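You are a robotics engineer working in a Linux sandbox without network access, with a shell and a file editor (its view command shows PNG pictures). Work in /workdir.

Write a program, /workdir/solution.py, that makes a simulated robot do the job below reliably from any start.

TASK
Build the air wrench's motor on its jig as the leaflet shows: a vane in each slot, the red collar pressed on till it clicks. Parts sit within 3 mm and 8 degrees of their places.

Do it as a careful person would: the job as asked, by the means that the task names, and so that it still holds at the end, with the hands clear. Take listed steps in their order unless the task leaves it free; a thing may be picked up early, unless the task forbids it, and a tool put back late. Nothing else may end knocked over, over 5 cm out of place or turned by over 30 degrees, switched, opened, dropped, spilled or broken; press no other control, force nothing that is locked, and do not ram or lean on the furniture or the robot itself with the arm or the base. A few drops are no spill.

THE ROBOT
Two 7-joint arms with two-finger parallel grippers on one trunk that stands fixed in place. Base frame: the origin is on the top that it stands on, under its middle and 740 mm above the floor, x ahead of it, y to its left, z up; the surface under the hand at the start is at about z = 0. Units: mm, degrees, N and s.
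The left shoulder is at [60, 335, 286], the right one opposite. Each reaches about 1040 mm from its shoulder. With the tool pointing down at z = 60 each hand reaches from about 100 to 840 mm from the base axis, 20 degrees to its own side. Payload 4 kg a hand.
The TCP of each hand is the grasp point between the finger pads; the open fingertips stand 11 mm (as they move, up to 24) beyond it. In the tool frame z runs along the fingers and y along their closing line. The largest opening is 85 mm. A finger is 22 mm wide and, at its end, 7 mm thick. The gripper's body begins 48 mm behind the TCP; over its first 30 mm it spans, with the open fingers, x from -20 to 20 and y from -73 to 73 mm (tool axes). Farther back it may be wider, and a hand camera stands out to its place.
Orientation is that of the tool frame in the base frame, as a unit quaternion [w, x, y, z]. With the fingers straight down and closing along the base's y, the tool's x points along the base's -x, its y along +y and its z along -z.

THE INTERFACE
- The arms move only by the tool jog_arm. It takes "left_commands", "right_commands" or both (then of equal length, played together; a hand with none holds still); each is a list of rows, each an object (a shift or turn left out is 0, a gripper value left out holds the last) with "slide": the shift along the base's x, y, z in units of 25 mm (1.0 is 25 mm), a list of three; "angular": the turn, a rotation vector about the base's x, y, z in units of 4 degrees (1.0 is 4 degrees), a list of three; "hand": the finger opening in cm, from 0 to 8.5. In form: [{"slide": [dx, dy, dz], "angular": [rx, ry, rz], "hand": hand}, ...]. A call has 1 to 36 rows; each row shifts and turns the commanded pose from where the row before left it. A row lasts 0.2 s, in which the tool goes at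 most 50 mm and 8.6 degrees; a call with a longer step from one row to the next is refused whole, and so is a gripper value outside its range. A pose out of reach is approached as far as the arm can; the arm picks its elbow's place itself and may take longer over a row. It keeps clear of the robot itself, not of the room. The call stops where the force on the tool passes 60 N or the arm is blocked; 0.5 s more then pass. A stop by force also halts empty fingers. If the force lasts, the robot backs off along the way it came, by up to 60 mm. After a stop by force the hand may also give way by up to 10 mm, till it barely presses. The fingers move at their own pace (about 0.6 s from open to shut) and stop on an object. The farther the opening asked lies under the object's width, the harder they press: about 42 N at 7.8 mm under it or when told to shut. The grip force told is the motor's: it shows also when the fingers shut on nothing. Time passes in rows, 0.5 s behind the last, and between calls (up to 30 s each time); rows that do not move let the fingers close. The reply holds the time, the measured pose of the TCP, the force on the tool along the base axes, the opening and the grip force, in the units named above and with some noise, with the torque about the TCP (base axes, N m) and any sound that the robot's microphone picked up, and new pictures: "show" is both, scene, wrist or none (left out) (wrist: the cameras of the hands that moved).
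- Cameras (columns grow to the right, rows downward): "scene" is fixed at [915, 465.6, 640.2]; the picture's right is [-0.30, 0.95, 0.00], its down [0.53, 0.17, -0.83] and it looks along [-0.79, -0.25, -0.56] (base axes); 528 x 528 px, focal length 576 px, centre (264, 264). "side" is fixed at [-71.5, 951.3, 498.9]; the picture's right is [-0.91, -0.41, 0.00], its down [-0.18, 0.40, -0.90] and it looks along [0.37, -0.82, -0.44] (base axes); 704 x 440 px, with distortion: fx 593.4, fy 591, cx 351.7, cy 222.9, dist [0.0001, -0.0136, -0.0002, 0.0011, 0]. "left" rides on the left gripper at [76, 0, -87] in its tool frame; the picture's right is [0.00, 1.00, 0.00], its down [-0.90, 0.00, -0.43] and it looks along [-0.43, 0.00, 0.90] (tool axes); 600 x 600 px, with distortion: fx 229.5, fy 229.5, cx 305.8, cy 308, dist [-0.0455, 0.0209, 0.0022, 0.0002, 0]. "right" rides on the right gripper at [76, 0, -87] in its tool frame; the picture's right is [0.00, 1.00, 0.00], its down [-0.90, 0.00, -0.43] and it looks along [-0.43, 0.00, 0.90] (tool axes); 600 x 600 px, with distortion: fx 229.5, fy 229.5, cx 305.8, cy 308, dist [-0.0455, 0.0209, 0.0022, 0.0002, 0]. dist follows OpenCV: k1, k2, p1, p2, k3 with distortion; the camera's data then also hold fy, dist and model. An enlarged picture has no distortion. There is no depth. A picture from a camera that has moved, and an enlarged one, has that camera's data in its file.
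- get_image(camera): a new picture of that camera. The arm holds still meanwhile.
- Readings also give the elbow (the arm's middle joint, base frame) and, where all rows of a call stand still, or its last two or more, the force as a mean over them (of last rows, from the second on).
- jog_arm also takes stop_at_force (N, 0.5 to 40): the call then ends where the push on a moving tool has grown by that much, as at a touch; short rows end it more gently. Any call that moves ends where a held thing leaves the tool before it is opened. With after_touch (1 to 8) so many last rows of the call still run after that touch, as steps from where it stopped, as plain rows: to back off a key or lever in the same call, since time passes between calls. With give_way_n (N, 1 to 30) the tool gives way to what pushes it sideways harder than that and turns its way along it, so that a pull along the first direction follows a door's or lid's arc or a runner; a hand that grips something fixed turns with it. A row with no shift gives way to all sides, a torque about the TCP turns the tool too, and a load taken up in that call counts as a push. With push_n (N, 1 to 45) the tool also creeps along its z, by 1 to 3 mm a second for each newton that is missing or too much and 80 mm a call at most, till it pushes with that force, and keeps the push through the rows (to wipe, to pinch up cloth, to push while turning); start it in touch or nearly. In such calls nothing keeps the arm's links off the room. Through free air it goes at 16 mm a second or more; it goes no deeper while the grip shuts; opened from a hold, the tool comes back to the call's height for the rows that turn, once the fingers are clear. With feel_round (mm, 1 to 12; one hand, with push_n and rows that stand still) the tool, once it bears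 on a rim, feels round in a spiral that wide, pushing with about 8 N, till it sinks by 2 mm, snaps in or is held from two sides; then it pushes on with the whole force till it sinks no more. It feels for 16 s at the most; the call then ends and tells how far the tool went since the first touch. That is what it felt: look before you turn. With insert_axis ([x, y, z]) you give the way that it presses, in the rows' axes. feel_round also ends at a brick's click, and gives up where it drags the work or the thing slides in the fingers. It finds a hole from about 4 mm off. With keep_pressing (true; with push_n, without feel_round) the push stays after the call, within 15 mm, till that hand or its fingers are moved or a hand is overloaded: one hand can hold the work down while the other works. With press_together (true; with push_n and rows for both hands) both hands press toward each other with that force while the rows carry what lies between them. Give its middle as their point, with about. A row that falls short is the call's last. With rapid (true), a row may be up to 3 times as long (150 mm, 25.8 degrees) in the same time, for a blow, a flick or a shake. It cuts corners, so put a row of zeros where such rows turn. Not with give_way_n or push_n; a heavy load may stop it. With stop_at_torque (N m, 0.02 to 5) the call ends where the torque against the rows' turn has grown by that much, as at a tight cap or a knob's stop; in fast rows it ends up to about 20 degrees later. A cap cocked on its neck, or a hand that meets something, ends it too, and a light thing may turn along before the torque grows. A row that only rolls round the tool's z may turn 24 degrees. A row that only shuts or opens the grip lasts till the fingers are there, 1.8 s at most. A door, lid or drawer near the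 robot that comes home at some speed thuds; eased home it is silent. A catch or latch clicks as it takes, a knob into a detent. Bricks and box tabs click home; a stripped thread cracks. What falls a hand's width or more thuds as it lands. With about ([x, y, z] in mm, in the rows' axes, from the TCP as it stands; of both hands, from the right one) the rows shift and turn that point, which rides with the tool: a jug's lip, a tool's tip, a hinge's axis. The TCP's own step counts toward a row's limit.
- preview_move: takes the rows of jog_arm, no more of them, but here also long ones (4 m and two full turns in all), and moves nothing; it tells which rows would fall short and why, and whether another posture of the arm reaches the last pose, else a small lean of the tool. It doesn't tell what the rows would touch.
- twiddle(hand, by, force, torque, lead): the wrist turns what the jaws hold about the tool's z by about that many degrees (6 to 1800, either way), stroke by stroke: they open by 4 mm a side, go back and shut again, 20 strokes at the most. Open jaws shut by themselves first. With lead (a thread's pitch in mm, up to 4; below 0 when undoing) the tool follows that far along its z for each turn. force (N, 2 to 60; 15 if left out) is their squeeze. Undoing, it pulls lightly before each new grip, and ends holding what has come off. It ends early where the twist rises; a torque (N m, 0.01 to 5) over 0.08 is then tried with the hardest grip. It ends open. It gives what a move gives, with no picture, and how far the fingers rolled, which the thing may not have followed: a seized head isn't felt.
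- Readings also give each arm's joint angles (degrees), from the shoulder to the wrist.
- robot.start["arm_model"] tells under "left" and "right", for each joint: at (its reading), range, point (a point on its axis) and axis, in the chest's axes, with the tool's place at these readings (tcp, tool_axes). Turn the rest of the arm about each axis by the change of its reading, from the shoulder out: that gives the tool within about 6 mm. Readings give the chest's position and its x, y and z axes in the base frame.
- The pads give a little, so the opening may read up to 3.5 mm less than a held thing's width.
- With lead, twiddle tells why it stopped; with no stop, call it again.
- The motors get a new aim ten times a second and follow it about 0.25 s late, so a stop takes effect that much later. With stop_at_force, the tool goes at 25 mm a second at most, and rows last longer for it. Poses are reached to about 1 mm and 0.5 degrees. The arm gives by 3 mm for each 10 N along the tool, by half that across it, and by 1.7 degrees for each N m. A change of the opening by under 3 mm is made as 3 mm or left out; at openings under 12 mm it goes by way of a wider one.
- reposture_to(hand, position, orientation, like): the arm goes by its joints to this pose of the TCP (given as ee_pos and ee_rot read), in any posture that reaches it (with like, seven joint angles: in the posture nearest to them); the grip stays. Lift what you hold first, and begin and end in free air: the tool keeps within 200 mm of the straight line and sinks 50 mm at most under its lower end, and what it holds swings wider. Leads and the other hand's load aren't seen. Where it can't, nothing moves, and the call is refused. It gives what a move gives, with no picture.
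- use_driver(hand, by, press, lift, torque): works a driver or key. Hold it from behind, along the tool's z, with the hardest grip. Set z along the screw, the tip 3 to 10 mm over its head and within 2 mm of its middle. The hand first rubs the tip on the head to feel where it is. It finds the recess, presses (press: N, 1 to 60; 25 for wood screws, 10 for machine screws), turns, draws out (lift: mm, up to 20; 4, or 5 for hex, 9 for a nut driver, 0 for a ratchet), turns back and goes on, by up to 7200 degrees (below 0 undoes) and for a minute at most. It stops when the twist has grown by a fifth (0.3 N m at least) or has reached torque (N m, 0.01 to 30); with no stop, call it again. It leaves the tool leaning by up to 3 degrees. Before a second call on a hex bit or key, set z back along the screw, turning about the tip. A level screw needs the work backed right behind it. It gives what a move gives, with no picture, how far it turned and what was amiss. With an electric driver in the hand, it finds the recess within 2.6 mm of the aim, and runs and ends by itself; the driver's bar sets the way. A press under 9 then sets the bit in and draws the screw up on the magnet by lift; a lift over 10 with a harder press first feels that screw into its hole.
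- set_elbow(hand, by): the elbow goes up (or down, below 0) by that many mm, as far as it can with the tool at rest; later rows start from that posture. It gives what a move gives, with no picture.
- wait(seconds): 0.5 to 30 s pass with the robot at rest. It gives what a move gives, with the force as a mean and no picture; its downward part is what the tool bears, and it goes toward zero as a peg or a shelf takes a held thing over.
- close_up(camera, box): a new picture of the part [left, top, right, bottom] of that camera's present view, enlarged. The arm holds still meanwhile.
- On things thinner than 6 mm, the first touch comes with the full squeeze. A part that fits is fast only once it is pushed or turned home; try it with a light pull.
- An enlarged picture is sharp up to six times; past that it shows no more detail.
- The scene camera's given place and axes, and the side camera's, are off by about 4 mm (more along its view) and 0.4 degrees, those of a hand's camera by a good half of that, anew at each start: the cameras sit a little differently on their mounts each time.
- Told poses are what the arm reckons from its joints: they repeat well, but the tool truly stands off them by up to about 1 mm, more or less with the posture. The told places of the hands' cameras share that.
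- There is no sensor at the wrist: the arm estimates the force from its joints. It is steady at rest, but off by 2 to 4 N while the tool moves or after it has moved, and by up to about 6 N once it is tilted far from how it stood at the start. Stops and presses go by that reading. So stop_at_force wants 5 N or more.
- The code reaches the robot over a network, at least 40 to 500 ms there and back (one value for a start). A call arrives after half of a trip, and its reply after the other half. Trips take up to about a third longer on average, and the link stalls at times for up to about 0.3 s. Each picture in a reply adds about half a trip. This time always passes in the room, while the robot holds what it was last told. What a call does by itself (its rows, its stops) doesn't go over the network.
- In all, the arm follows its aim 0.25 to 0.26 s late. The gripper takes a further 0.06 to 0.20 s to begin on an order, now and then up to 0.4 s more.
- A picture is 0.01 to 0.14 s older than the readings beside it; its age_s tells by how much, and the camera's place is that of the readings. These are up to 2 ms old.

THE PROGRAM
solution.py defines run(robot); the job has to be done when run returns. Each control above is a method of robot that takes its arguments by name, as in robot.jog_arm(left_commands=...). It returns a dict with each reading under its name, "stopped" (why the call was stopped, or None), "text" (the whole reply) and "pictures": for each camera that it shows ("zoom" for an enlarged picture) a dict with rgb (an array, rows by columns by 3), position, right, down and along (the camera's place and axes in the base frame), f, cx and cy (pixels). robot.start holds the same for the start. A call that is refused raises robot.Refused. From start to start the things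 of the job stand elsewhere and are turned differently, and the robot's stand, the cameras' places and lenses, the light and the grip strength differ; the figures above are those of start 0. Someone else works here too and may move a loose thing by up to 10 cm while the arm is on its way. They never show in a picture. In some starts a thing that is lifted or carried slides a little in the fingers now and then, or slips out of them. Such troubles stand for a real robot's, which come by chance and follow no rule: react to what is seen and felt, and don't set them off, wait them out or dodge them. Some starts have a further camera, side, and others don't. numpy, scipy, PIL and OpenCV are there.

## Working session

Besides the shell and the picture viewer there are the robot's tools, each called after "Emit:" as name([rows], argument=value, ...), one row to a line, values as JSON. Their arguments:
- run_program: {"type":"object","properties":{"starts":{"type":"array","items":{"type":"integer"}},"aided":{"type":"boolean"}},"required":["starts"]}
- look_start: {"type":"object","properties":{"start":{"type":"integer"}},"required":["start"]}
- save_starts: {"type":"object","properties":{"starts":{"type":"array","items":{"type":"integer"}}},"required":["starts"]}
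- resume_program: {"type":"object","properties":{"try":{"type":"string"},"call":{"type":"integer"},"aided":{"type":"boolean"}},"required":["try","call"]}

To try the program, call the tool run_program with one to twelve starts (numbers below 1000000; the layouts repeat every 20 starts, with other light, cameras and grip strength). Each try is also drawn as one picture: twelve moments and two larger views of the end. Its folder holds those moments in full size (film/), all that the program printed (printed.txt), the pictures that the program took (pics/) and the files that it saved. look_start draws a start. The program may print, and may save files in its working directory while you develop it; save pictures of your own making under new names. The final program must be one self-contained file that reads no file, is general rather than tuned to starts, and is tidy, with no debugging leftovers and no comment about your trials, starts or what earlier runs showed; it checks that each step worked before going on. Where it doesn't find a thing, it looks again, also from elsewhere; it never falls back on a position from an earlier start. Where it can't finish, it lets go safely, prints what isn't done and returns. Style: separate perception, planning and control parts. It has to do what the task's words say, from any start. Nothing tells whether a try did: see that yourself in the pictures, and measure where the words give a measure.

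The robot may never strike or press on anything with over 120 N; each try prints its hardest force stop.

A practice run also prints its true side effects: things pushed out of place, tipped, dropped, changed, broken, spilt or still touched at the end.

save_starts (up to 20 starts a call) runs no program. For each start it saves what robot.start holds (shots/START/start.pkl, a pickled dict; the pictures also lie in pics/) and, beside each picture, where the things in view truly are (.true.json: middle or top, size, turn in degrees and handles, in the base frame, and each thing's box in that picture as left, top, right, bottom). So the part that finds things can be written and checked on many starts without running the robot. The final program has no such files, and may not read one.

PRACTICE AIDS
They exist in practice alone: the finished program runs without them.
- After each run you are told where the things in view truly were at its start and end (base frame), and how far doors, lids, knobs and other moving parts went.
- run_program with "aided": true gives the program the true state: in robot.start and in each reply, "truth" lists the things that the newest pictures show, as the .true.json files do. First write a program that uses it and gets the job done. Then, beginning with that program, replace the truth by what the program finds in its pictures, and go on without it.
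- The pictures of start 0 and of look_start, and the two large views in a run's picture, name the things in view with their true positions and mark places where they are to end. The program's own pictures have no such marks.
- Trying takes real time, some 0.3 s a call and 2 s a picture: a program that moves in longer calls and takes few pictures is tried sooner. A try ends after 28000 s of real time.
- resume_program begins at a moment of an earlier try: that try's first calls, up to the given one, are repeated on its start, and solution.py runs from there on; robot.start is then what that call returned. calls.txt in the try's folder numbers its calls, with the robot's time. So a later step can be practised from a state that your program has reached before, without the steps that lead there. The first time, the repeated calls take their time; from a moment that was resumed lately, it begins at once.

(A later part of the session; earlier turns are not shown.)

```bash
cd /workdir && cat src/21_patterns.py src/22_edges.py
```

```text
# ======================================================================================
# Perception: rough places, from colours
# ======================================================================================

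@dataclass
class Patch:
    """Level spots of a thing that show one colour ("-name": any other), and how much that counts."""
    colour: str
    z: float
    spots: np.ndarray
    weight: float = 1.0


def band(inner, outer, x=0.0, y=0.0):
    angles = np.radians(np.arange(0, 360, 5))
    rings = [np.stack([x + r * np.cos(angles), y + r * np.sin(angles)], axis=1) for r in np.linspace(inner, outer, 4)]
    return np.vstack(rings)


def block(half_x, half_y, x=0.0, y=0.0):
    xs, ys = (np.linspace(-half, half, int(np.clip(half, 3, 40))) for half in (half_x, half_y))
    return np.array([(x + i, y + j) for i in xs for j in ys])


def border(half_x, half_y, half_width=2.0):
    sides = np.vstack([block(half_width, half_y, x=half_x), block(half_x, half_width, y=half_y)])
    return np.vstack([sides, -sides])


LEAFLET_WIDTH, LEAFLET_HEIGHT, LEAFLET_DEPTH = 420.0, 265.0, 193.0

# The leaflet's origin is the middle of its foot, and it leans back along its x.
PATTERNS = {
    "jig": [Patch("slate", JIG_FLOOR, band(3, 33)), Patch("grey", 10, block(36, 46)),
            Patch("mat", 0, border(48, 58), 0.7)],
    "rack": [Patch("-mat", 8, block(19, 97), 2), Patch("dark", 8, border(17, 95)), Patch("mat", 0, border(29, 107)),
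             Patch("orange", 45, np.vstack([block(1, 3, y=y) for y in RACK_POCKETS]), 0.4)],
    "stand": [Patch("dark", 8, block(25, 58), 2), Patch("mat", 0, block(2, 55, x=35)), Patch("mat", 0, block(2, 55, x=-35)),
              Patch("mat", 0, block(22, 2, y=68), 0.5), Patch("mat", 0, block(22, 2, y=-68), 0.5),
              Patch("-orange", 40, block(15, 60), 4)],
    "leaflet": [Patch("paper", 8, block(3, 205, x=6)), Patch("mat", 0, block(3, 205, x=-7)),
                Patch("mat", 0, np.vstack([block(6, 12, x=4, y=y) for y in (-228, 228)]), 0.5)],
    DOWEL: [Patch("grey", 92, band(0, 1.2)), Patch("-bright", 92, band(1.9, 2.4), 0.5), Patch("-bright", 92, band(3, 5))],
    BRONZE: [Patch("orange", 13, band(10, 26)), Patch("-orange", 13, band(35, 40), 0.5), Patch("mat", 0, band(33, 38), 0.3)],
    ROTOR: [Patch("grey", ROTOR_SHOULDER, band(8, 15)), Patch("bright", ROTOR_SHOULDER, band(8, 15), 0.3),
            Patch("grey", 80, band(0, 3.5), 0.5), Patch("-grey", ROTOR_SHOULDER, band(20, 26), 1.5),
            Patch("mat", 0, band(22, 28), 0.3)],
    CYLINDER: [Patch("dark", 47, band(24, 27), 2), Patch("-dark", 47, band(32, 37)), Patch("-grey", 0, band(0, 14), 0.5),
               Patch("mat", 0, band(33, 38), 0.5)],
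    VANE: [Patch("orange", 43, block(4.2, 0.9)), Patch("-orange", 43, border(6.2, 2.7, 0.4), 0.7)],
    ALLOY: [Patch("bright", 12, band(18, 26)), Patch("grey", 12, band(18, 26)), Patch("-bright", 12, band(33, 38), 2),
            Patch("mat", 0, band(33, 38), 0.5)],
    BEARING: [Patch("blue", 8, band(8.7, 10.7), 0.5), Patch("-blue", 8, band(0, 4), 0.5), Patch("mat", 0, band(18, 23), 0.7)],
    COLLAR: [Patch("red", 9, band(7.5, 10)), Patch("-red", 9, band(17, 22)), Patch("mat", 0, band(16, 21), 0.7)],
}


def likeness(view, pattern, pose):
    """How well the colours around the pose agree with the pattern (0 to 1)."""
    score = 1.0
    for patch in pattern:
        pixels = view.project(moved(pose, np.column_stack([patch.spots, np.full(len(patch.spots), patch.z)])))
        share = View.sample(view.colours[patch.colour.lstrip("-")], pixels).mean()
        score *= float(np.clip(1 - share if patch.colour[0] == "-" else share, 0, 1)) ** patch.weight
    return score


class Map:
    """Pictures redrawn as a plan of part of the bench, in which patterns are looked for."""

    def __init__(self, views, middle, half, cell=2.0, unseen=0.0):
        self.views, self.cell, self.unseen = views, cell, unseen
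        ticks = [middle[k] + np.arange(-half[k], half[k] + cell / 2, cell) for k in (0, 1)]
        self.grid = np.stack(np.meshgrid(*ticks), axis=-1)
        self._levels, self._layers = {}, {}

    def _level(self, z):
        """For each view: where it shows the cells at this height, and how well."""
        if z not in self._levels:
            points = np.dstack([self.grid, np.full(self.grid.shape[:2], z)])
            self._levels[z] = []
            for view in self.views:
                pixels = view.project(points)
                rays = points - origin(view.pose)
                steepness = -rays[..., 2] / np.linalg.norm(rays, axis=-1)
                visible = view.shows(pixels) & (rays @ view.pose[:3, 2] > 0) & (steepness > 0.45)
                self._levels[z].append((pixels, visible * View.sample(view.open, pixels) * steepness ** 4))
        return self._levels[z]

    def layer(self, colour, z):
        if (colour, z) not in self._layers:
            total, weight = 1e-3 * self.unseen, 1e-3
            for view, (pixels, quality) in zip(self.views, self._level(z)):
                value = View.sample(view.colours[colour.lstrip("-")], pixels)
                total = total + quality * (1 - value if colour[0] == "-" else value)
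                weight = weight + quality
            self._layers[colour, z] = (total / weight).astype(np.float32)
        return self._layers[colour, z]

    def _mean(self, patch, yaw, base):
        cos, sin, _ = direction(yaw)
        cells = np.round(patch.spots @ [[cos, sin], [-sin, cos]] / self.cell).astype(int)
        reach = abs(cells).max()
        kernel = np.zeros((2 * reach + 1, 2 * reach + 1), np.float32)
        np.add.at(kernel, (cells[:, 1] + reach, cells[:, 0] + reach), 1.0 / len(cells))
        return cv2.filter2D(self.layer(patch.colour, base + patch.z), -1, kernel, borderType=cv2.BORDER_CONSTANT)

    def find(self, pattern, yaws=(0,), base=0.0, allowed=None, count=1, spacing=25.0):
        """The best places for a pattern that stands at height base, as (score, pose), best first."""
        best, best_yaw = np.zeros(self.grid.shape[:2]), np.zeros(self.grid.shape[:2])
        for yaw in yaws:
            score = np.prod([np.clip(self._mean(patch, yaw, base), 0, 1) ** patch.weight for patch in pattern], axis=0)
            best_yaw[score > best] = yaw
            best = np.maximum(best, score)
        if allowed is not None:
            best = best * allowed(self.grid)
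        best = cv2.GaussianBlur(best, (0, 0), 0.8)
        places = []
        for _ in range(count):
            at = np.unravel_index(best.argmax(), best.shape)
            places.append((float(best[at]), upright([*self.grid[at], base], best_yaw[at])))
            best = best * (np.linalg.norm(self.grid - self.grid[at], axis=-1) > spacing)
        return places


# ======================================================================================
# Perception: exact poses, from edges in enlarged pictures
# ======================================================================================

class Outline:
    """Points on the edges of a thing, with the edges' directions, in the thing's frame."""

    def __init__(self, points, tangents):
        self.points, self.tangents = np.asarray(points, float), np.asarray(tangents, float)

    def __add__(self, other):
        return Outline(np.vstack([self.points, other.points]), np.vstack([self.tangents, other.tangents]))

    def at(self, pose):
        return Outline(moved(pose, self.points), self.tangents @ pose[:3, :3].T)

    def around(self, angles):
        return joined([self.at(turn(z=angle)) for angle in angles])

    def seen(self, view, pose, screens):
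        """The part of the outline that none of the shapes hides from the camera."""
        points = moved(pose, self.points)
        rays = origin(view.pose) - points
        ranges = np.linalg.norm(rays, axis=1, keepdims=True)
        steps = np.minimum(np.r_[1:12:1.5, 12:100:3], ranges - 45)    # short of the camera's own housing
        probes = points[:, None] + (steps / ranges)[..., None] * rays[:, None]
        hidden = (joined(screens).distances(probes.reshape(-1, 3)) < -0.3).reshape(len(points), -1).any(axis=1)
        return self if hidden.mean() > 0.8 else Outline(self.points[~hidden], self.tangents[~hidden])

    def in_picture(self, view, pose):
        """Pixel positions and unit normals."""
        pixels = view.project(moved(pose, self.points))
        along = view.project(moved(pose, self.points + 0.05 * self.tangents)) - pixels
        along /= np.linalg.norm(along, axis=1, keepdims=True) + 1e-12
        return pixels, np.stack([along[:, 1], -along[:, 0]], axis=1)

    def scale(self, view, pose):
        return view.pixels_per_mm(moved(pose, self.points.mean(axis=0)))


def circle(radius, z, x=0.0, y=0.0, count=60, span=(0, 360)):
    angles = np.radians(span[0] + (np.arange(count) + 0.5) * (span[1] - span[0]) / count)
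    cos, sin, zero = np.cos(angles), np.sin(angles), np.zeros(count)
    return Outline(np.stack([x + radius * cos, y + radius * sin, zero + z], axis=1), np.stack([-sin, cos, zero], axis=1))


def line(start, end, count=8):
    start, end = np.array(start, float), np.array(end, float)
    steps = (np.arange(count)[:, None] + 0.5) / count
    return Outline(start + steps * (end - start), np.tile((end - start) / length(end - start), (count, 1)))


def rectangle(half_x, half_y, z, inset=0.5, counts=(10, 4)):
    return (line((inset - half_x, -half_y, z), (half_x - inset, -half_y, z), counts[0])
            + line((half_x, inset - half_y, z), (half_x, half_y - inset, z), counts[1])).around((0, 180))


def bolts(x, y, z, radius):
    return (circle(radius, z, x, y, 12) + circle(radius, z, -x, y, 12)).around((0, 180))


def rotor_sectors():
    return (line((8, 2.2, ROTOR_SHOULDER), (15, 2.2, ROTOR_SHOULDER), 7)
            + line((8, -2.2, ROTOR_SHOULDER), (15, -2.2, ROTOR_SHOULDER), 7)).around(range(0, 360, 60))


# For each thing: the edges that tell where it is, and those that tell how it is turned.
RINGS = {
    "jig": circle(30.8, JIG_RIM) + circle(35.9, JIG_RIM),
    "rack": rectangle(21.5, 99.5, 5, 3, (8, 24)) + bolts(16.5, 95, 7.5, 2.5),
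    "stand": rectangle(27.5, 61.5, 5, 3, (10, 20)) + bolts(22.5, 57, 7.5, 2.7),
    "shaft": circle(4.8, ROTOR.height, count=40),
    DOWEL: circle(1.55, 92, count=24),
    BRONZE: circle(28.45, 12, count=90) + circle(6.7, 15, count=30),
    ROTOR: circle(4.8, 80, count=30) + circle(15.95, ROTOR_SHOULDER, count=8, span=(11, 49)).around(range(0, 360, 60)),
    CYLINDER: circle(28.45, 47, count=90),
    VANE: rectangle(4.5, 1.5, 43),
    ALLOY: circle(28.45, 12, count=90),
    BEARING: circle(6.7, 8, count=40) + circle(8.85, 8) + circle(11.0, 8) + circle(13.4, 8),
    COLLAR: circle(10.25, 9) + circle(6.9, 9),
}
RINGS["plate"] = RINGS[BRONZE]
KEYS = {
    "jig": circle(3.1, JIG_FLOOR, PIN_OFFSET, count=20) + circle(4.75, JIG_FLOOR, PIN_OFFSET, count=24) + bolts(35, 45, 13.1, 4),
    "stand": circle(7, STAND_TOP, y=30, count=24),
    BRONZE: circle(3.3, 12, PIN_OFFSET, count=24) + circle(19.8, 15, BORE_OFFSET, count=44),
    ROTOR: rotor_sectors(),
    CYLINDER: circle(3.0, 47, PIN_OFFSET, count=24) + circle(21.2, 47, BORE_OFFSET, count=30),
    ALLOY: circle(3.3, 12, PIN_OFFSET, count=24) + circle(14.55, 12, count=44),
}


def outline_of(thing):
    return RINGS[thing] + KEYS[thing] if thing in KEYS else RINGS[thing]


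def silhouette(view, kind, pose):
    """The lower edges and the flanks of a round part, as this camera sees them."""
    eye, edges = moved(inverse(pose), origin(view.pose)), []
    for radius, bottom, top in kind.bulk if kind is ROTOR else kind.bulk[:1]:
        facing, half = bearing_of(eye), np.degrees(np.arccos(min(1.0, radius / length(eye[:2]))))
        edges.append(circle(radius, bottom + kind.chamfer, count=30 if radius > 8 else 14,
                            span=(facing - 0.9 * half, facing + 0.9 * half)))
        for side in (facing - half, facing + half) if top - bottom > 20 else ():
            edges.append(line(radius * direction(side) + [0, 0, bottom + 2], radius * direction(side) + [0, 0, top - 2],
                              6 if kind is DOWEL else 14))
    return joined(edges)


def edge_offsets(view, pixels, normals, window):
    """How far along each normal the clearest edge lies (pixels), and how clear it is (0 to 1)."""
    steps = np.arange(-np.ceil(window) - 1, np.ceil(window) + 1.1, 0.5)
    sideways = np.stack([-normals[:, 1], normals[:, 0]], axis=1)
    spots = pixels[:, None] + steps[:, None] * normals[:, None]
    profile = sum(View.sample(view.tones, spots + k * sideways[:, None]) for k in (-2, -1, 0, 1, 2)) / 5
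    slope = np.linalg.norm(np.gradient(profile, 0.5, axis=1), axis=-1)
    peaks = (slope[:, 1:-1] >= slope[:, :-2]) & (slope[:, 1:-1] > slope[:, 2:])
    best = 1 + np.argmax(peaks * slope[:, 1:-1] * np.exp(-0.7 * (steps[1:-1] / window) ** 2), axis=1)
    rows = np.arange(len(best))
    before, peak, after = slope[rows, best - 1], slope[rows, best], slope[rows, best + 1]
    offsets = steps[best] + np.clip(0.25 * (before - after) / (before - 2 * peak + after - 1e-9), -0.5, 0.5)
    return offsets, np.clip((peak - View.sample(view.grain, pixels)) / 0.02, 0, 1) * view.shows(pixels) * peaks.any(axis=1)


def edge_field(view, sigma):
    """At each pixel, how much edge there is nearby and which way it runs, as three products."""
    gx, gy = (cv2.Sobel(view.tones, cv2.CV_32F, *order) / 8 for order in ((1, 0), (0, 1)))
    strength = np.sqrt((gx * gx + gy * gy).sum(-1))
    gain = (np.clip((strength - view.grain) / 0.04, 0, 1) / (strength + 1e-6) ** 2)[..., None]
    products = gain * np.stack([(gx * gx).sum(-1), 2 * (gx * gy).sum(-1), (gy * gy).sum(-1)], axis=-1)
    return cv2.GaussianBlur(products.astype(np.float32), (0, 0), sigma) * max(1.0, sigma / 1.5)


def search_edges(view, outline, pose, reach, turns=(0,), step=0.5):
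    """The pose within reach of the given one, in its own plane, where the outline fits best."""
    xs, ys = (np.arange(-each, each + 1e-6, step) if each else np.zeros(1) for each in np.broadcast_to(reach, 2))
    shifts = np.array([(x, y, 0) for x in xs for y in ys]) @ pose[:3, :3].T
    edges = edge_field(view, max(1.0, 0.6 * step * outline.scale(view, pose)))
    best_score, best = -1.0, pose
    for angle in turns:
        turned = pose @ turn(z=angle)
        nx, ny = outline.in_picture(view, turned)[1].T
        pixels = view.project(moved(turned, outline.points)[None] + shifts[:, None])
        crosswise = np.stack([2 * nx * nx - 1, 2 * nx * ny, 2 * ny * ny - 1], axis=1)
        scores = (np.clip((View.sample(edges, pixels) * crosswise).sum(-1), 0, 1) * view.shows(pixels)).mean(axis=1)
        if scores.max() > best_score:
            best_score, best = scores.max(), shift(*shifts[scores.argmax()]) @ turned
    return best


FLAT = (5, 5, 0, 0, 0, 10)    # how freely a fit may shift (mm) and turn (degrees) a thing
ROUND = (5, 5, 0, 0, 0, 0)
LOOSE = (5, 5, 3, 0.4, 0.4, 5)    # for a camera that isn't calibrated yet


def fit_edges(view, outline, pose, freedom=FLAT, windows=(1.0, 0.6, 0.4, 0.4)):
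    """Fits the outline to the picture. Gives the pose and the share of the outline that is on edges."""
    freedom = np.array(freedom, float)
    free, scale, motion = freedom > 0, outline.scale(view, pose), np.zeros(6)

    def posed(values):
        motion[free] = values
        return pose @ screw(motion)

    values = np.zeros(free.sum())
    for window in windows:
        pixels, normals = outline.in_picture(view, posed(values))
        offsets, weights = edge_offsets(view, pixels, normals, max(2.0, window * scale))
        edges = pixels + offsets[:, None] * normals

        def errors(trial):
            misses = ((view.project(moved(posed(trial), outline.points)) - edges) * normals).sum(1) / scale
            return np.concatenate([weights * misses / 0.12, trial / freedom[free]])

        values = least_squares(errors, values, loss="soft_l1", max_nfev=12).x
    return posed(values), support(view, outline, posed(values))


def support(view, outline, pose, tolerance=0.35):
    """The share of the outline that lies on edges of the picture."""
    scale = outline.scale(view, pose)
    offsets, weights = edge_offsets(view, *outline.in_picture(view, pose), max(2.0, tolerance * scale))
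    return float(np.mean(np.minimum(1, 2 * weights) * (abs(offsets) < max(1.0, tolerance * scale))))


def measure(view, thing, guess, reach, turns, screens=(), freedom=FLAT):
    """Finds the exact pose of a level thing near the guess. Gives the pose and how well it fits (0 to 1).

    The thing may be turned by any of the turns; screens are shapes that may hide some of it.
    """
    def seen(outline, pose):
        own = [part_shape(thing).at(pose)] if thing is ROTOR else []
        return outline.seen(view, pose, [*screens, *own]) if screens or own else outline

    rings, step = seen(RINGS[thing], guess), 0.25 if thing is VANE else max(0.5, reach / 14)
    if thing in ("rack", "stand", VANE):
        pose = search_edges(view, rings, guess, reach, [each for each in turns if abs(each) < 90], step)
        pose, _ = fit_edges(view, rings, pose, FLAT, (max(step, 0.6), 0.6, 0.4))
    else:
        pose, _ = fit_edges(view, rings, search_edges(view, rings, guess, reach, (0,), step), ROUND)
    if thing not in KEYS:
        return pose, support(view, rings, pose)
    pose = search_edges(view, KEYS[thing], pose, 0, turns)
    rings, key = seen(RINGS[thing], pose), seen(KEYS[thing], pose)
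    pose, _ = fit_edges(view, rings + key, pose, freedom, (1.5, 1.0, 0.6, 0.4, 0.4) if freedom is LOOSE else (1.0, 0.6, 0.4, 0.4))
    return pose, min(support(view, rings, pose), support(view, key, pose))


SMALL_TURNS = np.arange(-6, 7, 1.5)


def any_turns(kind):
    return SMALL_TURNS if kind is VANE else np.arange(0, kind.period or 1, 1.5)


def measure_held(view, kind, tool, held, opening, screens=()):
    """A part's pose in the tool frame, which may have slid from held, and how well it fits.

    Between the flat pads a part can only shift along them and swing about the closing line. One
    picture tells little about distance, so a shift across the fingers is the last thing believed.
    """
    if kind is VANE:
        return measure_held_vane(view, tool, held)
    pads = tool @ shift(x=held[0, 3] * kind.flat, z=tip_reach(opening) - 3) @ turn(x=90)
    screens = [hand_shape(max(0, round(opening - 2.5))).at(tool), *screens]
    best = None
    swings = np.arange(-15, 16, 1.5)
    for reach, turns in (((0, 0), (0,)), ((0, 12), (0,)), ((0, 12), swings), ((5, 12), swings))[:3 if kind is DOWEL else 4]:
        pose = tool @ held
        for finely in (False, True):
            outline = outline_of(kind) + silhouette(view, kind, pose)
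            outline = outline.seen(view, pose, screens + [part_shape(kind).at(pose)]).at(inverse(pads) @ pose)
            frame = pads if finely or not any(reach) else search_edges(view, outline, pads, reach, turns, 0.7)
            frame, _ = fit_edges(view, outline, frame, (reach[0] / 5, 3, 0.5, 0.3, 3 if kind in KEYS else 0, 4))
            pose, fit = frame @ inverse(pads) @ pose, support(view, outline, frame, 0.25)
        if best is None or fit > best[1] + 0.12:
            best = inverse(tool) @ pose, fit
        if best[1] > 0.85:
            break
    return best


def measure_held_vane(view, tool, held):
    """The same for a vane, which is seen edge on and may lean across the pads as well.

    Its upper end tells how far it has slid, and its lower end which way it points.
    """
    pose, pivot = tool @ held, shift(z=VANE.height - 2)
    near = 4.6 * np.sign(moved(inverse(pose), origin(view.pose))[0])

    def find_end(edge, inward, shifts):
        """The shift after which the vane's colour shows on the inner side of the edge only."""
        def share(spots):
            return View.sample(view.colours[VANE.colour], view.project(moved(pose, spots[None] + shifts[:, None]))).mean(axis=1)

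        score = np.mean([share(edge.points + k * inward) - share(edge.points - k * inward) for k in (0.3, 0.6, 1.0)], axis=0)
        return shifts[np.argmax(score - 0.01 * np.linalg.norm(shifts, axis=1))]

    top = line((-near, -0.4, 42.8), (-near, 0.4, 42.8), 12)
    foot = line((near, -1.0, 0.2), (near, 1.0, 0.2), 16) + joined([line((near, y, 1), (near, y, 13), 10) for y in (-1.5, 1.5)])
    pose = pose @ shift(*find_end(top, np.array([0, 0, -1.6]), np.outer(np.arange(-8, 10, 0.2), [0, 0, 1])))
    for reach in (9.0, 1.5):
        ticks = np.linspace(-reach, reach, 37)
        inward = np.where(foot.points[:, 2:] < 0.5, [0, 0, 2.5], -0.8 * foot.points * [0, 1, 0])
        x, y, _ = np.degrees(find_end(foot, inward, np.array(list(product(ticks, ticks, [0])))) / pivot[2, 3])
        pose = pose @ pivot @ turn(x=y, y=-x) @ inverse(pivot)
    frame, fit = fit_edges(view, (top + foot).at(inverse(pivot)), pose @ pivot, (0, 0.2, 3, 4, 4, 0), (0.5, 0.4))
    return inverse(tool) @ frame @ inverse(pivot), fit


def measure_built(view, kind, seat, screens):
    """The pose of a part that should be at its seat, and how well it fits.

    A vane may stand out of its slot and the dowel may lean; a big part may stand proud or tilted.
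    """
    if kind is VANE:
        return measure(view, kind, seat @ shift(x=3), (4.25, 1.0), SMALL_TURNS, screens)
    if kind.pressed:
        return measure(view, kind, seat, 6 if kind is DOWEL else 2, (0,), screens)
    outline = outline_of(kind).seen(view, seat, screens + [part_shape(kind).at(seat)] * (kind is ROTOR))
    found = []
    for lift in (0, 3, 6, 10, 15):
        pose = search_edges(view, outline, seat @ shift(z=lift), 1.5)
        found.append(fit_edges(view, outline, pose, (1, 1, 3, 2, 2, 3)))
    return max(found, key=lambda each: each[1] - 0.005 * each[0][2, 3])


def calibrate(views, jigs):
    """The correction to a hand camera's told pose, and the jig's pose, from several views of the jig.

    jigs holds the jig's pose as each view on its own shows it.
    """
    outline = outline_of("jig")
    edges = []
    for view, pose in zip(views, jigs):
        pixels, normals = outline.in_picture(view, pose)
        offsets, weights = edge_offsets(view, pixels, normals, 2.5)
        edges.append((pixels + offsets[:, None] * normals, normals, weights))
    start = upright([*np.mean([origin(jig) for jig in jigs], axis=0)[:2], 0], heading(jigs[0]))

    def unpack(values):
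        return screw(values[:6]), start @ screw([values[6], values[7], 0, 0, 0, values[8]])

    def errors(values):
        correction, jig = unpack(values)
        points, strays = moved(jig, outline.points), values[9:].reshape(-1, 6)
        terms = [values[:3] / 3.0, values[3:6] / 0.3, (strays / [0.3, 0.3, 0.3, 0.04, 0.04, 0.04]).ravel()]
        for view, (pixels, normals, weights), stray in zip(views, edges, strays):
            misses = ((view.project(points, view.told @ correction @ screw(stray)) - pixels) * normals).sum(1)
            terms.append(np.sign(misses) * np.sqrt(2 * np.hypot(1, weights * misses / 0.7) - 2) * 0.5)
        return np.concatenate(terms)

    return unpack(least_squares(errors, np.zeros(9 + 6 * len(views)), max_nfev=25).x)
```

```bash
cd /workdir && cat src/23_finding.py src/24_fallen.py src/30_room.py
```

```text
# ======================================================================================
# Perception: from hunches in a wide picture to things recognised in an enlarged one
# ======================================================================================

GOOD_FIT = 0.5
EITHER_WAY = np.r_[-9:10:1.5, 171:190:1.5]


@dataclass
class Hunch:
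    """A place where the colours suggest a thing that stands upright: a fixture's name or a kind of part."""
    thing: object
    pose: np.ndarray
    score: float = 0.0

    @property
    def shape(self):
        return (FIXTURE_SHAPES.get(self.thing) or part_shape(self.thing)).at(self.pose)


def hunches(plan, thing, known, square_to=None):
    """The likeliest places for the thing on a map, clear of the known shapes, best first.

    A fixture stands square to the heading square_to, if that is given.
    """
    def allowed(grid):
        coarse = grid[::4, ::4]
        points = np.column_stack([coarse.reshape(-1, 2), np.full(coarse[..., 0].size, 4.0)])
        free = np.min([shape.distances(points) for shape in known], axis=0).reshape(coarse.shape[:2]) > 3
        return np.repeat(np.repeat(free, 4, axis=0), 4, axis=1)[:grid.shape[0], :grid.shape[1]]

    yaws = (0,) if thing not in FIXTURE_SHAPES else range(0, 180, 5) if square_to is None else (square_to, square_to + 90)
    return [Hunch(thing, pose, score) for score, pose in plan.find(PATTERNS[thing], yaws, allowed=allowed, count=2, spacing=40)]


def recognise(view, hunch, screens=()):
    """The thing's exact pose if the enlarged picture bears the hunch out, else None."""
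    thing = hunch.thing
    turns = EITHER_WAY if thing in FIXTURE_SHAPES else any_turns(thing)
    pose, fit = measure(view, thing, hunch.pose, 10, turns, screens, LOOSE if thing == "jig" else FLAT)
    pose = upright([*origin(pose)[:2], 0], heading(pose))
    colours = likeness(view, PATTERNS[thing], pose)
    note("recognise", getattr(thing, "name", thing), round(hunch.score, 3), origin(hunch.pose), origin(pose), round(heading(pose)), "fit", round(fit, 2), "colours", round(colours, 3))
    return pose if fit > GOOD_FIT and colours > 0.05 else None


# ======================================================================================
# Perception: parts that have fallen, and may lie or lean anyhow
# ======================================================================================

class Evidence:
    """What a picture says for and against a part being there, given the scenery that is known.

    The scenery is a list of shapes, each with the colour that it shows.
    """

    def __init__(self, view, kind, scenery, cells=150):
        self.view, self.kind, self.stride = view, kind, len(view.rgb) / cells
        eye, ticks = origin(view.pose), (np.arange(cells) + 0.5) * self.stride
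        rays = view.rays(np.stack(np.meshgrid(ticks, ticks), axis=-1).reshape(-1, 2))
        ranges = np.array([shape.ranges(eye, rays) for shape, _ in scenery] + [eye[2] / np.maximum(-rays[:, 2], 0.05)])
        behind = np.array([colour for _, colour in scenery] + ["mat"])[ranges.argmin(axis=0)].reshape(cells, cells)
        self.ranges = ranges.min(axis=0).reshape(cells, cells).astype(np.float32)
        self.hits = eye + self.ranges[..., None] * rays.reshape(cells, cells, 3)

        def shown(colour):
            return cv2.resize(view.colours[colour], (cells, cells), interpolation=cv2.INTER_AREA)

        self.expected = np.max([cv2.dilate(np.float32(behind == colour), np.ones((5, 5))) * shown(colour)
                                for colour in np.unique(behind)], axis=0)
        like = shown(kind.colour)
        self.votes = np.maximum(like - self.expected, 0) - (1 - like)    # from -1 (against) to 1 (for)

    def suspects(self):
        """The places of blobs that nothing known accounts for and that could be the part, likeliest first."""
        count, labels = cv2.connectedComponents(cv2.morphologyEx(np.uint8(self.votes > 0.2), cv2.MORPH_CLOSE, np.ones((3, 3))))
        depths = (self.hits - origin(self.view.pose)) @ self.view.pose[:3, 2]
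        areas = (self.stride / self.view.focal[0]) ** 2 * depths ** 3 / self.ranges
        found = []
        for blob in (labels == label for label in range(1, count)):
            size = areas[blob].sum() / outside_of(self.kind)[2]
            if 0.12 < size < 4:
                inner, outer = (cv2.dilate(np.uint8(blob), np.ones((span, span))) for span in (5, 9))
                if self.expected[outer > inner].mean() > 0.7:
                    found.append((abs(np.log(size)), np.median(self.hits[blob], axis=0)))
        return [place for _, place in sorted(found, key=lambda each: each[0])]

    def votes_at(self, points, blur):
        """The votes for these points, smoothed over blur mm, and whether the camera sees the points."""
        sigma = blur * self.view.pixels_per_mm(points.reshape(-1, 3)[0]) / self.stride
        pixels = self.view.project(points)
        layers = View.sample(np.dstack([cv2.GaussianBlur(self.votes, (0, 0), sigma), self.ranges]), pixels / self.stride)
        seen = np.linalg.norm(points - origin(self.view.pose), axis=-1) < layers[..., 1] + 3
        return layers[..., 0], seen & self.view.shows(pixels)

    def weigh(self, spots, normals, blur):
        """For each way that the part might lie: the votes within its silhouette, and how much of that is seen."""
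        toward = origin(self.view.pose) - spots.mean(axis=1)
        facing = np.maximum(np.einsum("npk,nk->np", normals, toward / np.linalg.norm(toward, axis=1, keepdims=True)), 0)
        votes, seen = self.votes_at(spots, blur)
        return (facing * seen * votes).mean(axis=1), (facing * seen).mean(axis=1)

    def overflow(self, pose):
        """The share of a band around the part's silhouette that looks like the part, too."""
        size, silhouettes = np.ones(2) * 3 * self.view.pixels_per_mm(origin(pose)) / self.stride, np.zeros(self.votes.shape, np.uint8)
        for outline in part_shape(self.kind).at(pose).outlines:
            cv2.fillConvexPoly(silhouettes, cv2.convexHull(np.int32(self.view.project(outline) / self.stride)), 1)
        inner, outer = (cv2.dilate(silhouettes, np.ones(np.int32(span * size) | 1)) for span in (1.3, 3.3))
        return float(np.mean(self.votes[outer > inner] > 0.2)) if inner.any() else 0.0


@lru_cache(maxsize=None)
def outside_of(kind, count=300):
    """Spots all over a part's outside (from its middle), the normals there, and the mean area of its silhouette."""
    shape = part_shape(kind)
    low, high = shape.points.min(axis=0), shape.points.max(axis=0)
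    spots = np.random.default_rng(0).uniform(low, high, (40000, 3))
    skin = (abs(shape.distances(spots) + 0.25) < 0.25) & (np.hypot(spots[:, 0], spots[:, 1]) >= kind.bore)
    spots = spots[skin][:count]
    normals = np.stack([shape.distances(spots + 0.01 * axis) - shape.distances(spots) for axis in np.eye(3)], axis=1) / 0.01
    return spots - [0, 0, kind.height / 2], normals, skin.mean() * np.prod(high - low) / 0.5 / 4


def breed(evidence, kind, middles, turns, patience, rng):
    """The best pose that can be bred from these, with its votes and with how much of it is seen.

    The best poses of each round are shaken, ever more gently, to give the next. So that none wins by
    hiding, being seen counts for itself at first, and the longer the greater the patience.
    """
    spots, normals, _ = outside_of(kind)
    size, count = np.linalg.norm(spots, axis=1).max(), 900
    for shake in np.geomspace(5.0, 0.25, 16):
        matrices = turns.as_matrix().transpose(0, 2, 1)
        offsets = spots @ matrices
        middles[:, 2] = np.maximum(middles[:, 2], 0.2 - offsets[..., 2].min(axis=1))
        weighed = [each.weigh(offsets + middles[:, None], normals @ matrices, max(0.5, shake / 2)) for each in evidence]
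        votes, seen = np.sum(weighed, axis=0)
        best = np.argsort(-votes - min(0.9, patience * shake) * seen)[:40]
        pose = screw([*middles[best[0]], *turns[best[0]].as_rotvec(degrees=True)]) @ shift(z=-kind.height / 2)
        parents = rng.choice(best, count)
        vigour = shake * rng.uniform(0.2, 1.0, (count, 1)) ** 2
        lengthwise = kind.height / 6 * rng.normal(size=(count, 1)) * (rng.random((count, 1)) < 0.15)    # an end may be hidden
        middles = middles[parents] + vigour * rng.normal(size=(count, 3)) + lengthwise * matrices[parents, 2]
        spin = vigour * rng.normal(size=(count, 3)) / [size, size, max(kind.bulk)[0]] * 2
        flip = np.outer(rng.random(count) < 0.1 * (not kind.reversible), [np.pi, 0, 0])
        turns = turns[parents] * Rotation.from_rotvec(spin) * Rotation.from_rotvec(flip)
    return pose, votes[best[0]], seen[best[0]]


def find_fallen(evidence, kind, around):
    """The part's pose near this place that agrees best with all the evidence, and how well (0 to 1)."""
    rng, size, blur = np.random.default_rng(0), part_shape(kind).ball[1], np.sqrt(outside_of(kind)[2]) / 4
    cloud = around + rng.uniform(-1, 1, (60000, 3)) * [size + 20, size + 20, size + 45]
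    cloud = cloud[cloud[:, 2] > 0]
    shares = [np.where(seen, (votes + 1) / 2, 0.1) for votes, seen in (each.votes_at(cloud, blur) for each in evidence)]
    middles = cloud[rng.choice(np.argsort(-np.prod(shares, axis=0))[:60], 5000)]
    anyhow = rng.normal(size=(len(middles), 4))
    standing = anyhow * [0.03, 0.03, 1, 1]    # it may have dropped back into a hole
    pose, votes, seen = max((breed(evidence, kind, middles.copy(), Rotation.from_quat(turns), patience, rng)
                             for turns, patience in ((anyhow, 0.5), (standing, 0.12))), key=lambda each: each[1])
    return pose, votes / (seen + 0.03) - max(each.overflow(pose) for each in evidence)


def squared(kind, pose):
    """The pose turned about the part's axis till its y, or a vane's x if that is nearer, is level."""
    roll = -bearing_of([pose[2, 0], -pose[2, 1]])
    return pose @ turn(z=wrapped(roll, 90 if kind is VANE else 180))


def settled(kind, pose, views, solids):
    """Makes the most of a pose that silhouettes gave: which way up the part is, and what it rests on."""
    middle = kind.middle(pose)
    if tilt_of(pose) > 90 and kind is not ROTOR:
        pose = kind.turned_over(pose)
    lean = tilt_of(pose)
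    if lean < 6:
        pose = upright(middle, heading(pose)) @ shift(z=-kind.height / 2)
    else:
        pose = squared(kind, pose)
        if abs(lean - 90) < 5:
            level = np.cross(pose[:3, 2], [0, 0, 1])
            pose = shift(*middle) @ turn(*((lean - 90) * level / length(level))) @ shift(*-middle) @ pose
    bottom = part_shape(kind).at(pose).bottom
    tops = [0.0] + [outline[:, 2].max() for solid, gap in zip(solids, part_shape(kind).at(pose).gaps(solids))
                    for outline in solid.outlines if gap < 2.5 and abs(wrapped(lean, 90)) < 6]
    tops += [POCKET_FLOOR] * int(lean < 6 and kind in (DOWEL, VANE))
    lift = min((top - bottom for top in tops), key=abs)
    pose = raised(pose, lift * (abs(lift) < 2.8))
    if kind in KEYS and (lean < 6 or kind.flat):
        found, fit = max((measure(view, kind, pose, 4, any_turns(kind), solids) for view in views), key=lambda each: each[1])
        return found if fit > GOOD_FIT or not kind.flat else kind.turned_over(pose)
    return pose


# ======================================================================================
# Planning: the room that things take
# ======================================================================================

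POLE_SHAPE = post(52, 0, 70) + box((-114, 74), (-32, 32), (0, 110)) + post(34, 0, 900)
ARM_BASE_SHAPE = post(58, 0, 360)
LEAFLET_SHAPE = box((-12, 60), (-LEAFLET_WIDTH / 2 - 12, LEAFLET_WIDTH / 2 + 12), (0, 340)).at(
    turn(y=np.degrees(np.arctan2(LEAFLET_DEPTH, LEAFLET_HEIGHT))))
WALL_SHAPE = box((0, 100), (-900, 900), (0, 415))


def bolt_heads(x, y, top, radius):
    return joined([post(radius, 0, top).at(shift(i * x, j * y)) for i in (-1, 1) for j in (-1, 1)])


BOLT_SHAPES = {"jig": bolt_heads(35, 45, 13.2, 4.8), "rack": bolt_heads(16.5, 95, 7.6, 3.2), "stand": bolt_heads(22.5, 57, 7.6, 3.4)}
FIXTURE_SHAPES = {
    "jig": box((-40, 40), (-50, 50), (0, 10)) + post(36.2, 0, JIG_RIM),
    "rack": box((-22, 22), (-100, 100), (0, 5)) + box((-12, 12), (-90, 90), (0, RACK_TOP)),
    "stand": box((-28, 28), (-62, 62), (0, 5)) + box((-18, 18), (-50, 50), (0, STAND_TOP)),
}


@dataclass(eq=False)
class Part:
    kind: Kind
    angle: float = 0.0          # its turn in the built motor
    pose: np.ndarray = None     # None while it isn't known where it is
    inserted: bool = False      # it has been let go into the motor
    built: bool = False         # it has been found to sit right there

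    @property
    def fallen(self):
        return tilt_of(self.pose) > 3


class Bench:
    """What is known about the things on the bench."""

    def __init__(self, shoulders):
        self.fixtures = {}
        self.parts = ([Part(kind) for kind in (DOWEL, BRONZE)] + [Part(ROTOR, SLOT_ANGLES[0]), Part(CYLINDER)]
                      + [Part(VANE, angle) for angle in SLOT_ANGLES] + [Part(kind) for kind in (ALLOY, BEARING, COLLAR)])
        self.robot = [POLE_SHAPE] + [ARM_BASE_SHAPE.at(shift(x, y)) for x, y, _ in shoulders]

    @property
    def jig(self):
        return self.fixtures["jig"]

    def part(self, kind):
        return next(part for part in self.parts if part.kind is kind)

    def seat(self, part):
        """The part's pose in the built motor."""
        out = {DOWEL: PIN_OFFSET, VANE: VANE_RADIUS}.get(part.kind, 0.0)
        return self.jig @ turn(z=part.angle) @ shift(x=out, z=part.kind.seat)

    def off_seat(self, part, pose):
        """How far to the side of the part's seat this pose is."""
        return length((origin(pose) - origin(self.seat(part)))[:2])

    def enter(self, thing, pose):
        """Notes where a thing has been found."""
        if thing not in FIXTURE_SHAPES:
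            next(part for part in self.parts if part.kind is thing and part.pose is None).pose = pose
            return
        self.fixtures[thing] = pose
        kind, pockets = {"rack": (VANE, RACK_POCKETS), "stand": (DOWEL, (STAND_POCKET,))}.get(thing, (None, ()))
        poses = sorted((pose @ shift(y=y, z=POCKET_FLOOR) @ turn(z=90) for y in pockets), key=lambda each: apart(each, self.jig))
        for part, pocket in zip([part for part in self.parts if part.kind is kind], poses):
            part.pose = pocket

    def motor(self, without=None):
        """The shapes of the parts that are built in and stick out."""
        return [part_shape(part.kind).at(self.seat(part)) for part in self.parts
                if part.built and part is not without and part.kind is not VANE]

    def surroundings(self):
        """The shapes of the robot's trunk, the leaflet and the wall behind it."""
        if "leaflet" not in self.fixtures:
            return self.robot
        leaflet = self.fixtures["leaflet"]
        wall = upright(origin(leaflet @ shift(x=LEAFLET_DEPTH)), heading(self.jig))
        return self.robot + [LEAFLET_SHAPE.at(leaflet), WALL_SHAPE.at(wall)]

    def holders(self):
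        """The shapes of the jig, the rack and the stand."""
        return [shape.at(self.fixtures[name]) for name, shape in FIXTURE_SHAPES.items() if name in self.fixtures]

    def things(self, without=None):
        """The shapes of all that stands on the bench; those of loose parts with some room to spare."""
        return self.surroundings() + self.holders() + self.motor(without) + [
            part_shape(part.kind, 2.5).at(part.pose) for part in self.parts
            if part is not without and not part.built and part.pose is not None]

    def scenery(self):
        """All the known shapes, each with the colour that it shows; small things come with a seam around them."""
        seen = [(shape.at(self.fixtures[name] @ shift(z=0.5)), "steel") for name, shape in BOLT_SHAPES.items() if name in self.fixtures]
        seen += [(shape, "dull") for shape in self.holders()]
        seen += [(post(5.5, 0, JIG_RIM + 0.5).at(self.jig @ shift(x=PIN_OFFSET)), "any")]
        seen += [(part_shape(part.kind, 1.5 * (part.kind is VANE)).at(part.pose), part.kind.colour)
                 for part in self.parts if part.pose is not None]
        return seen + [(shape, "any") for shape in self.surroundings()]
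```

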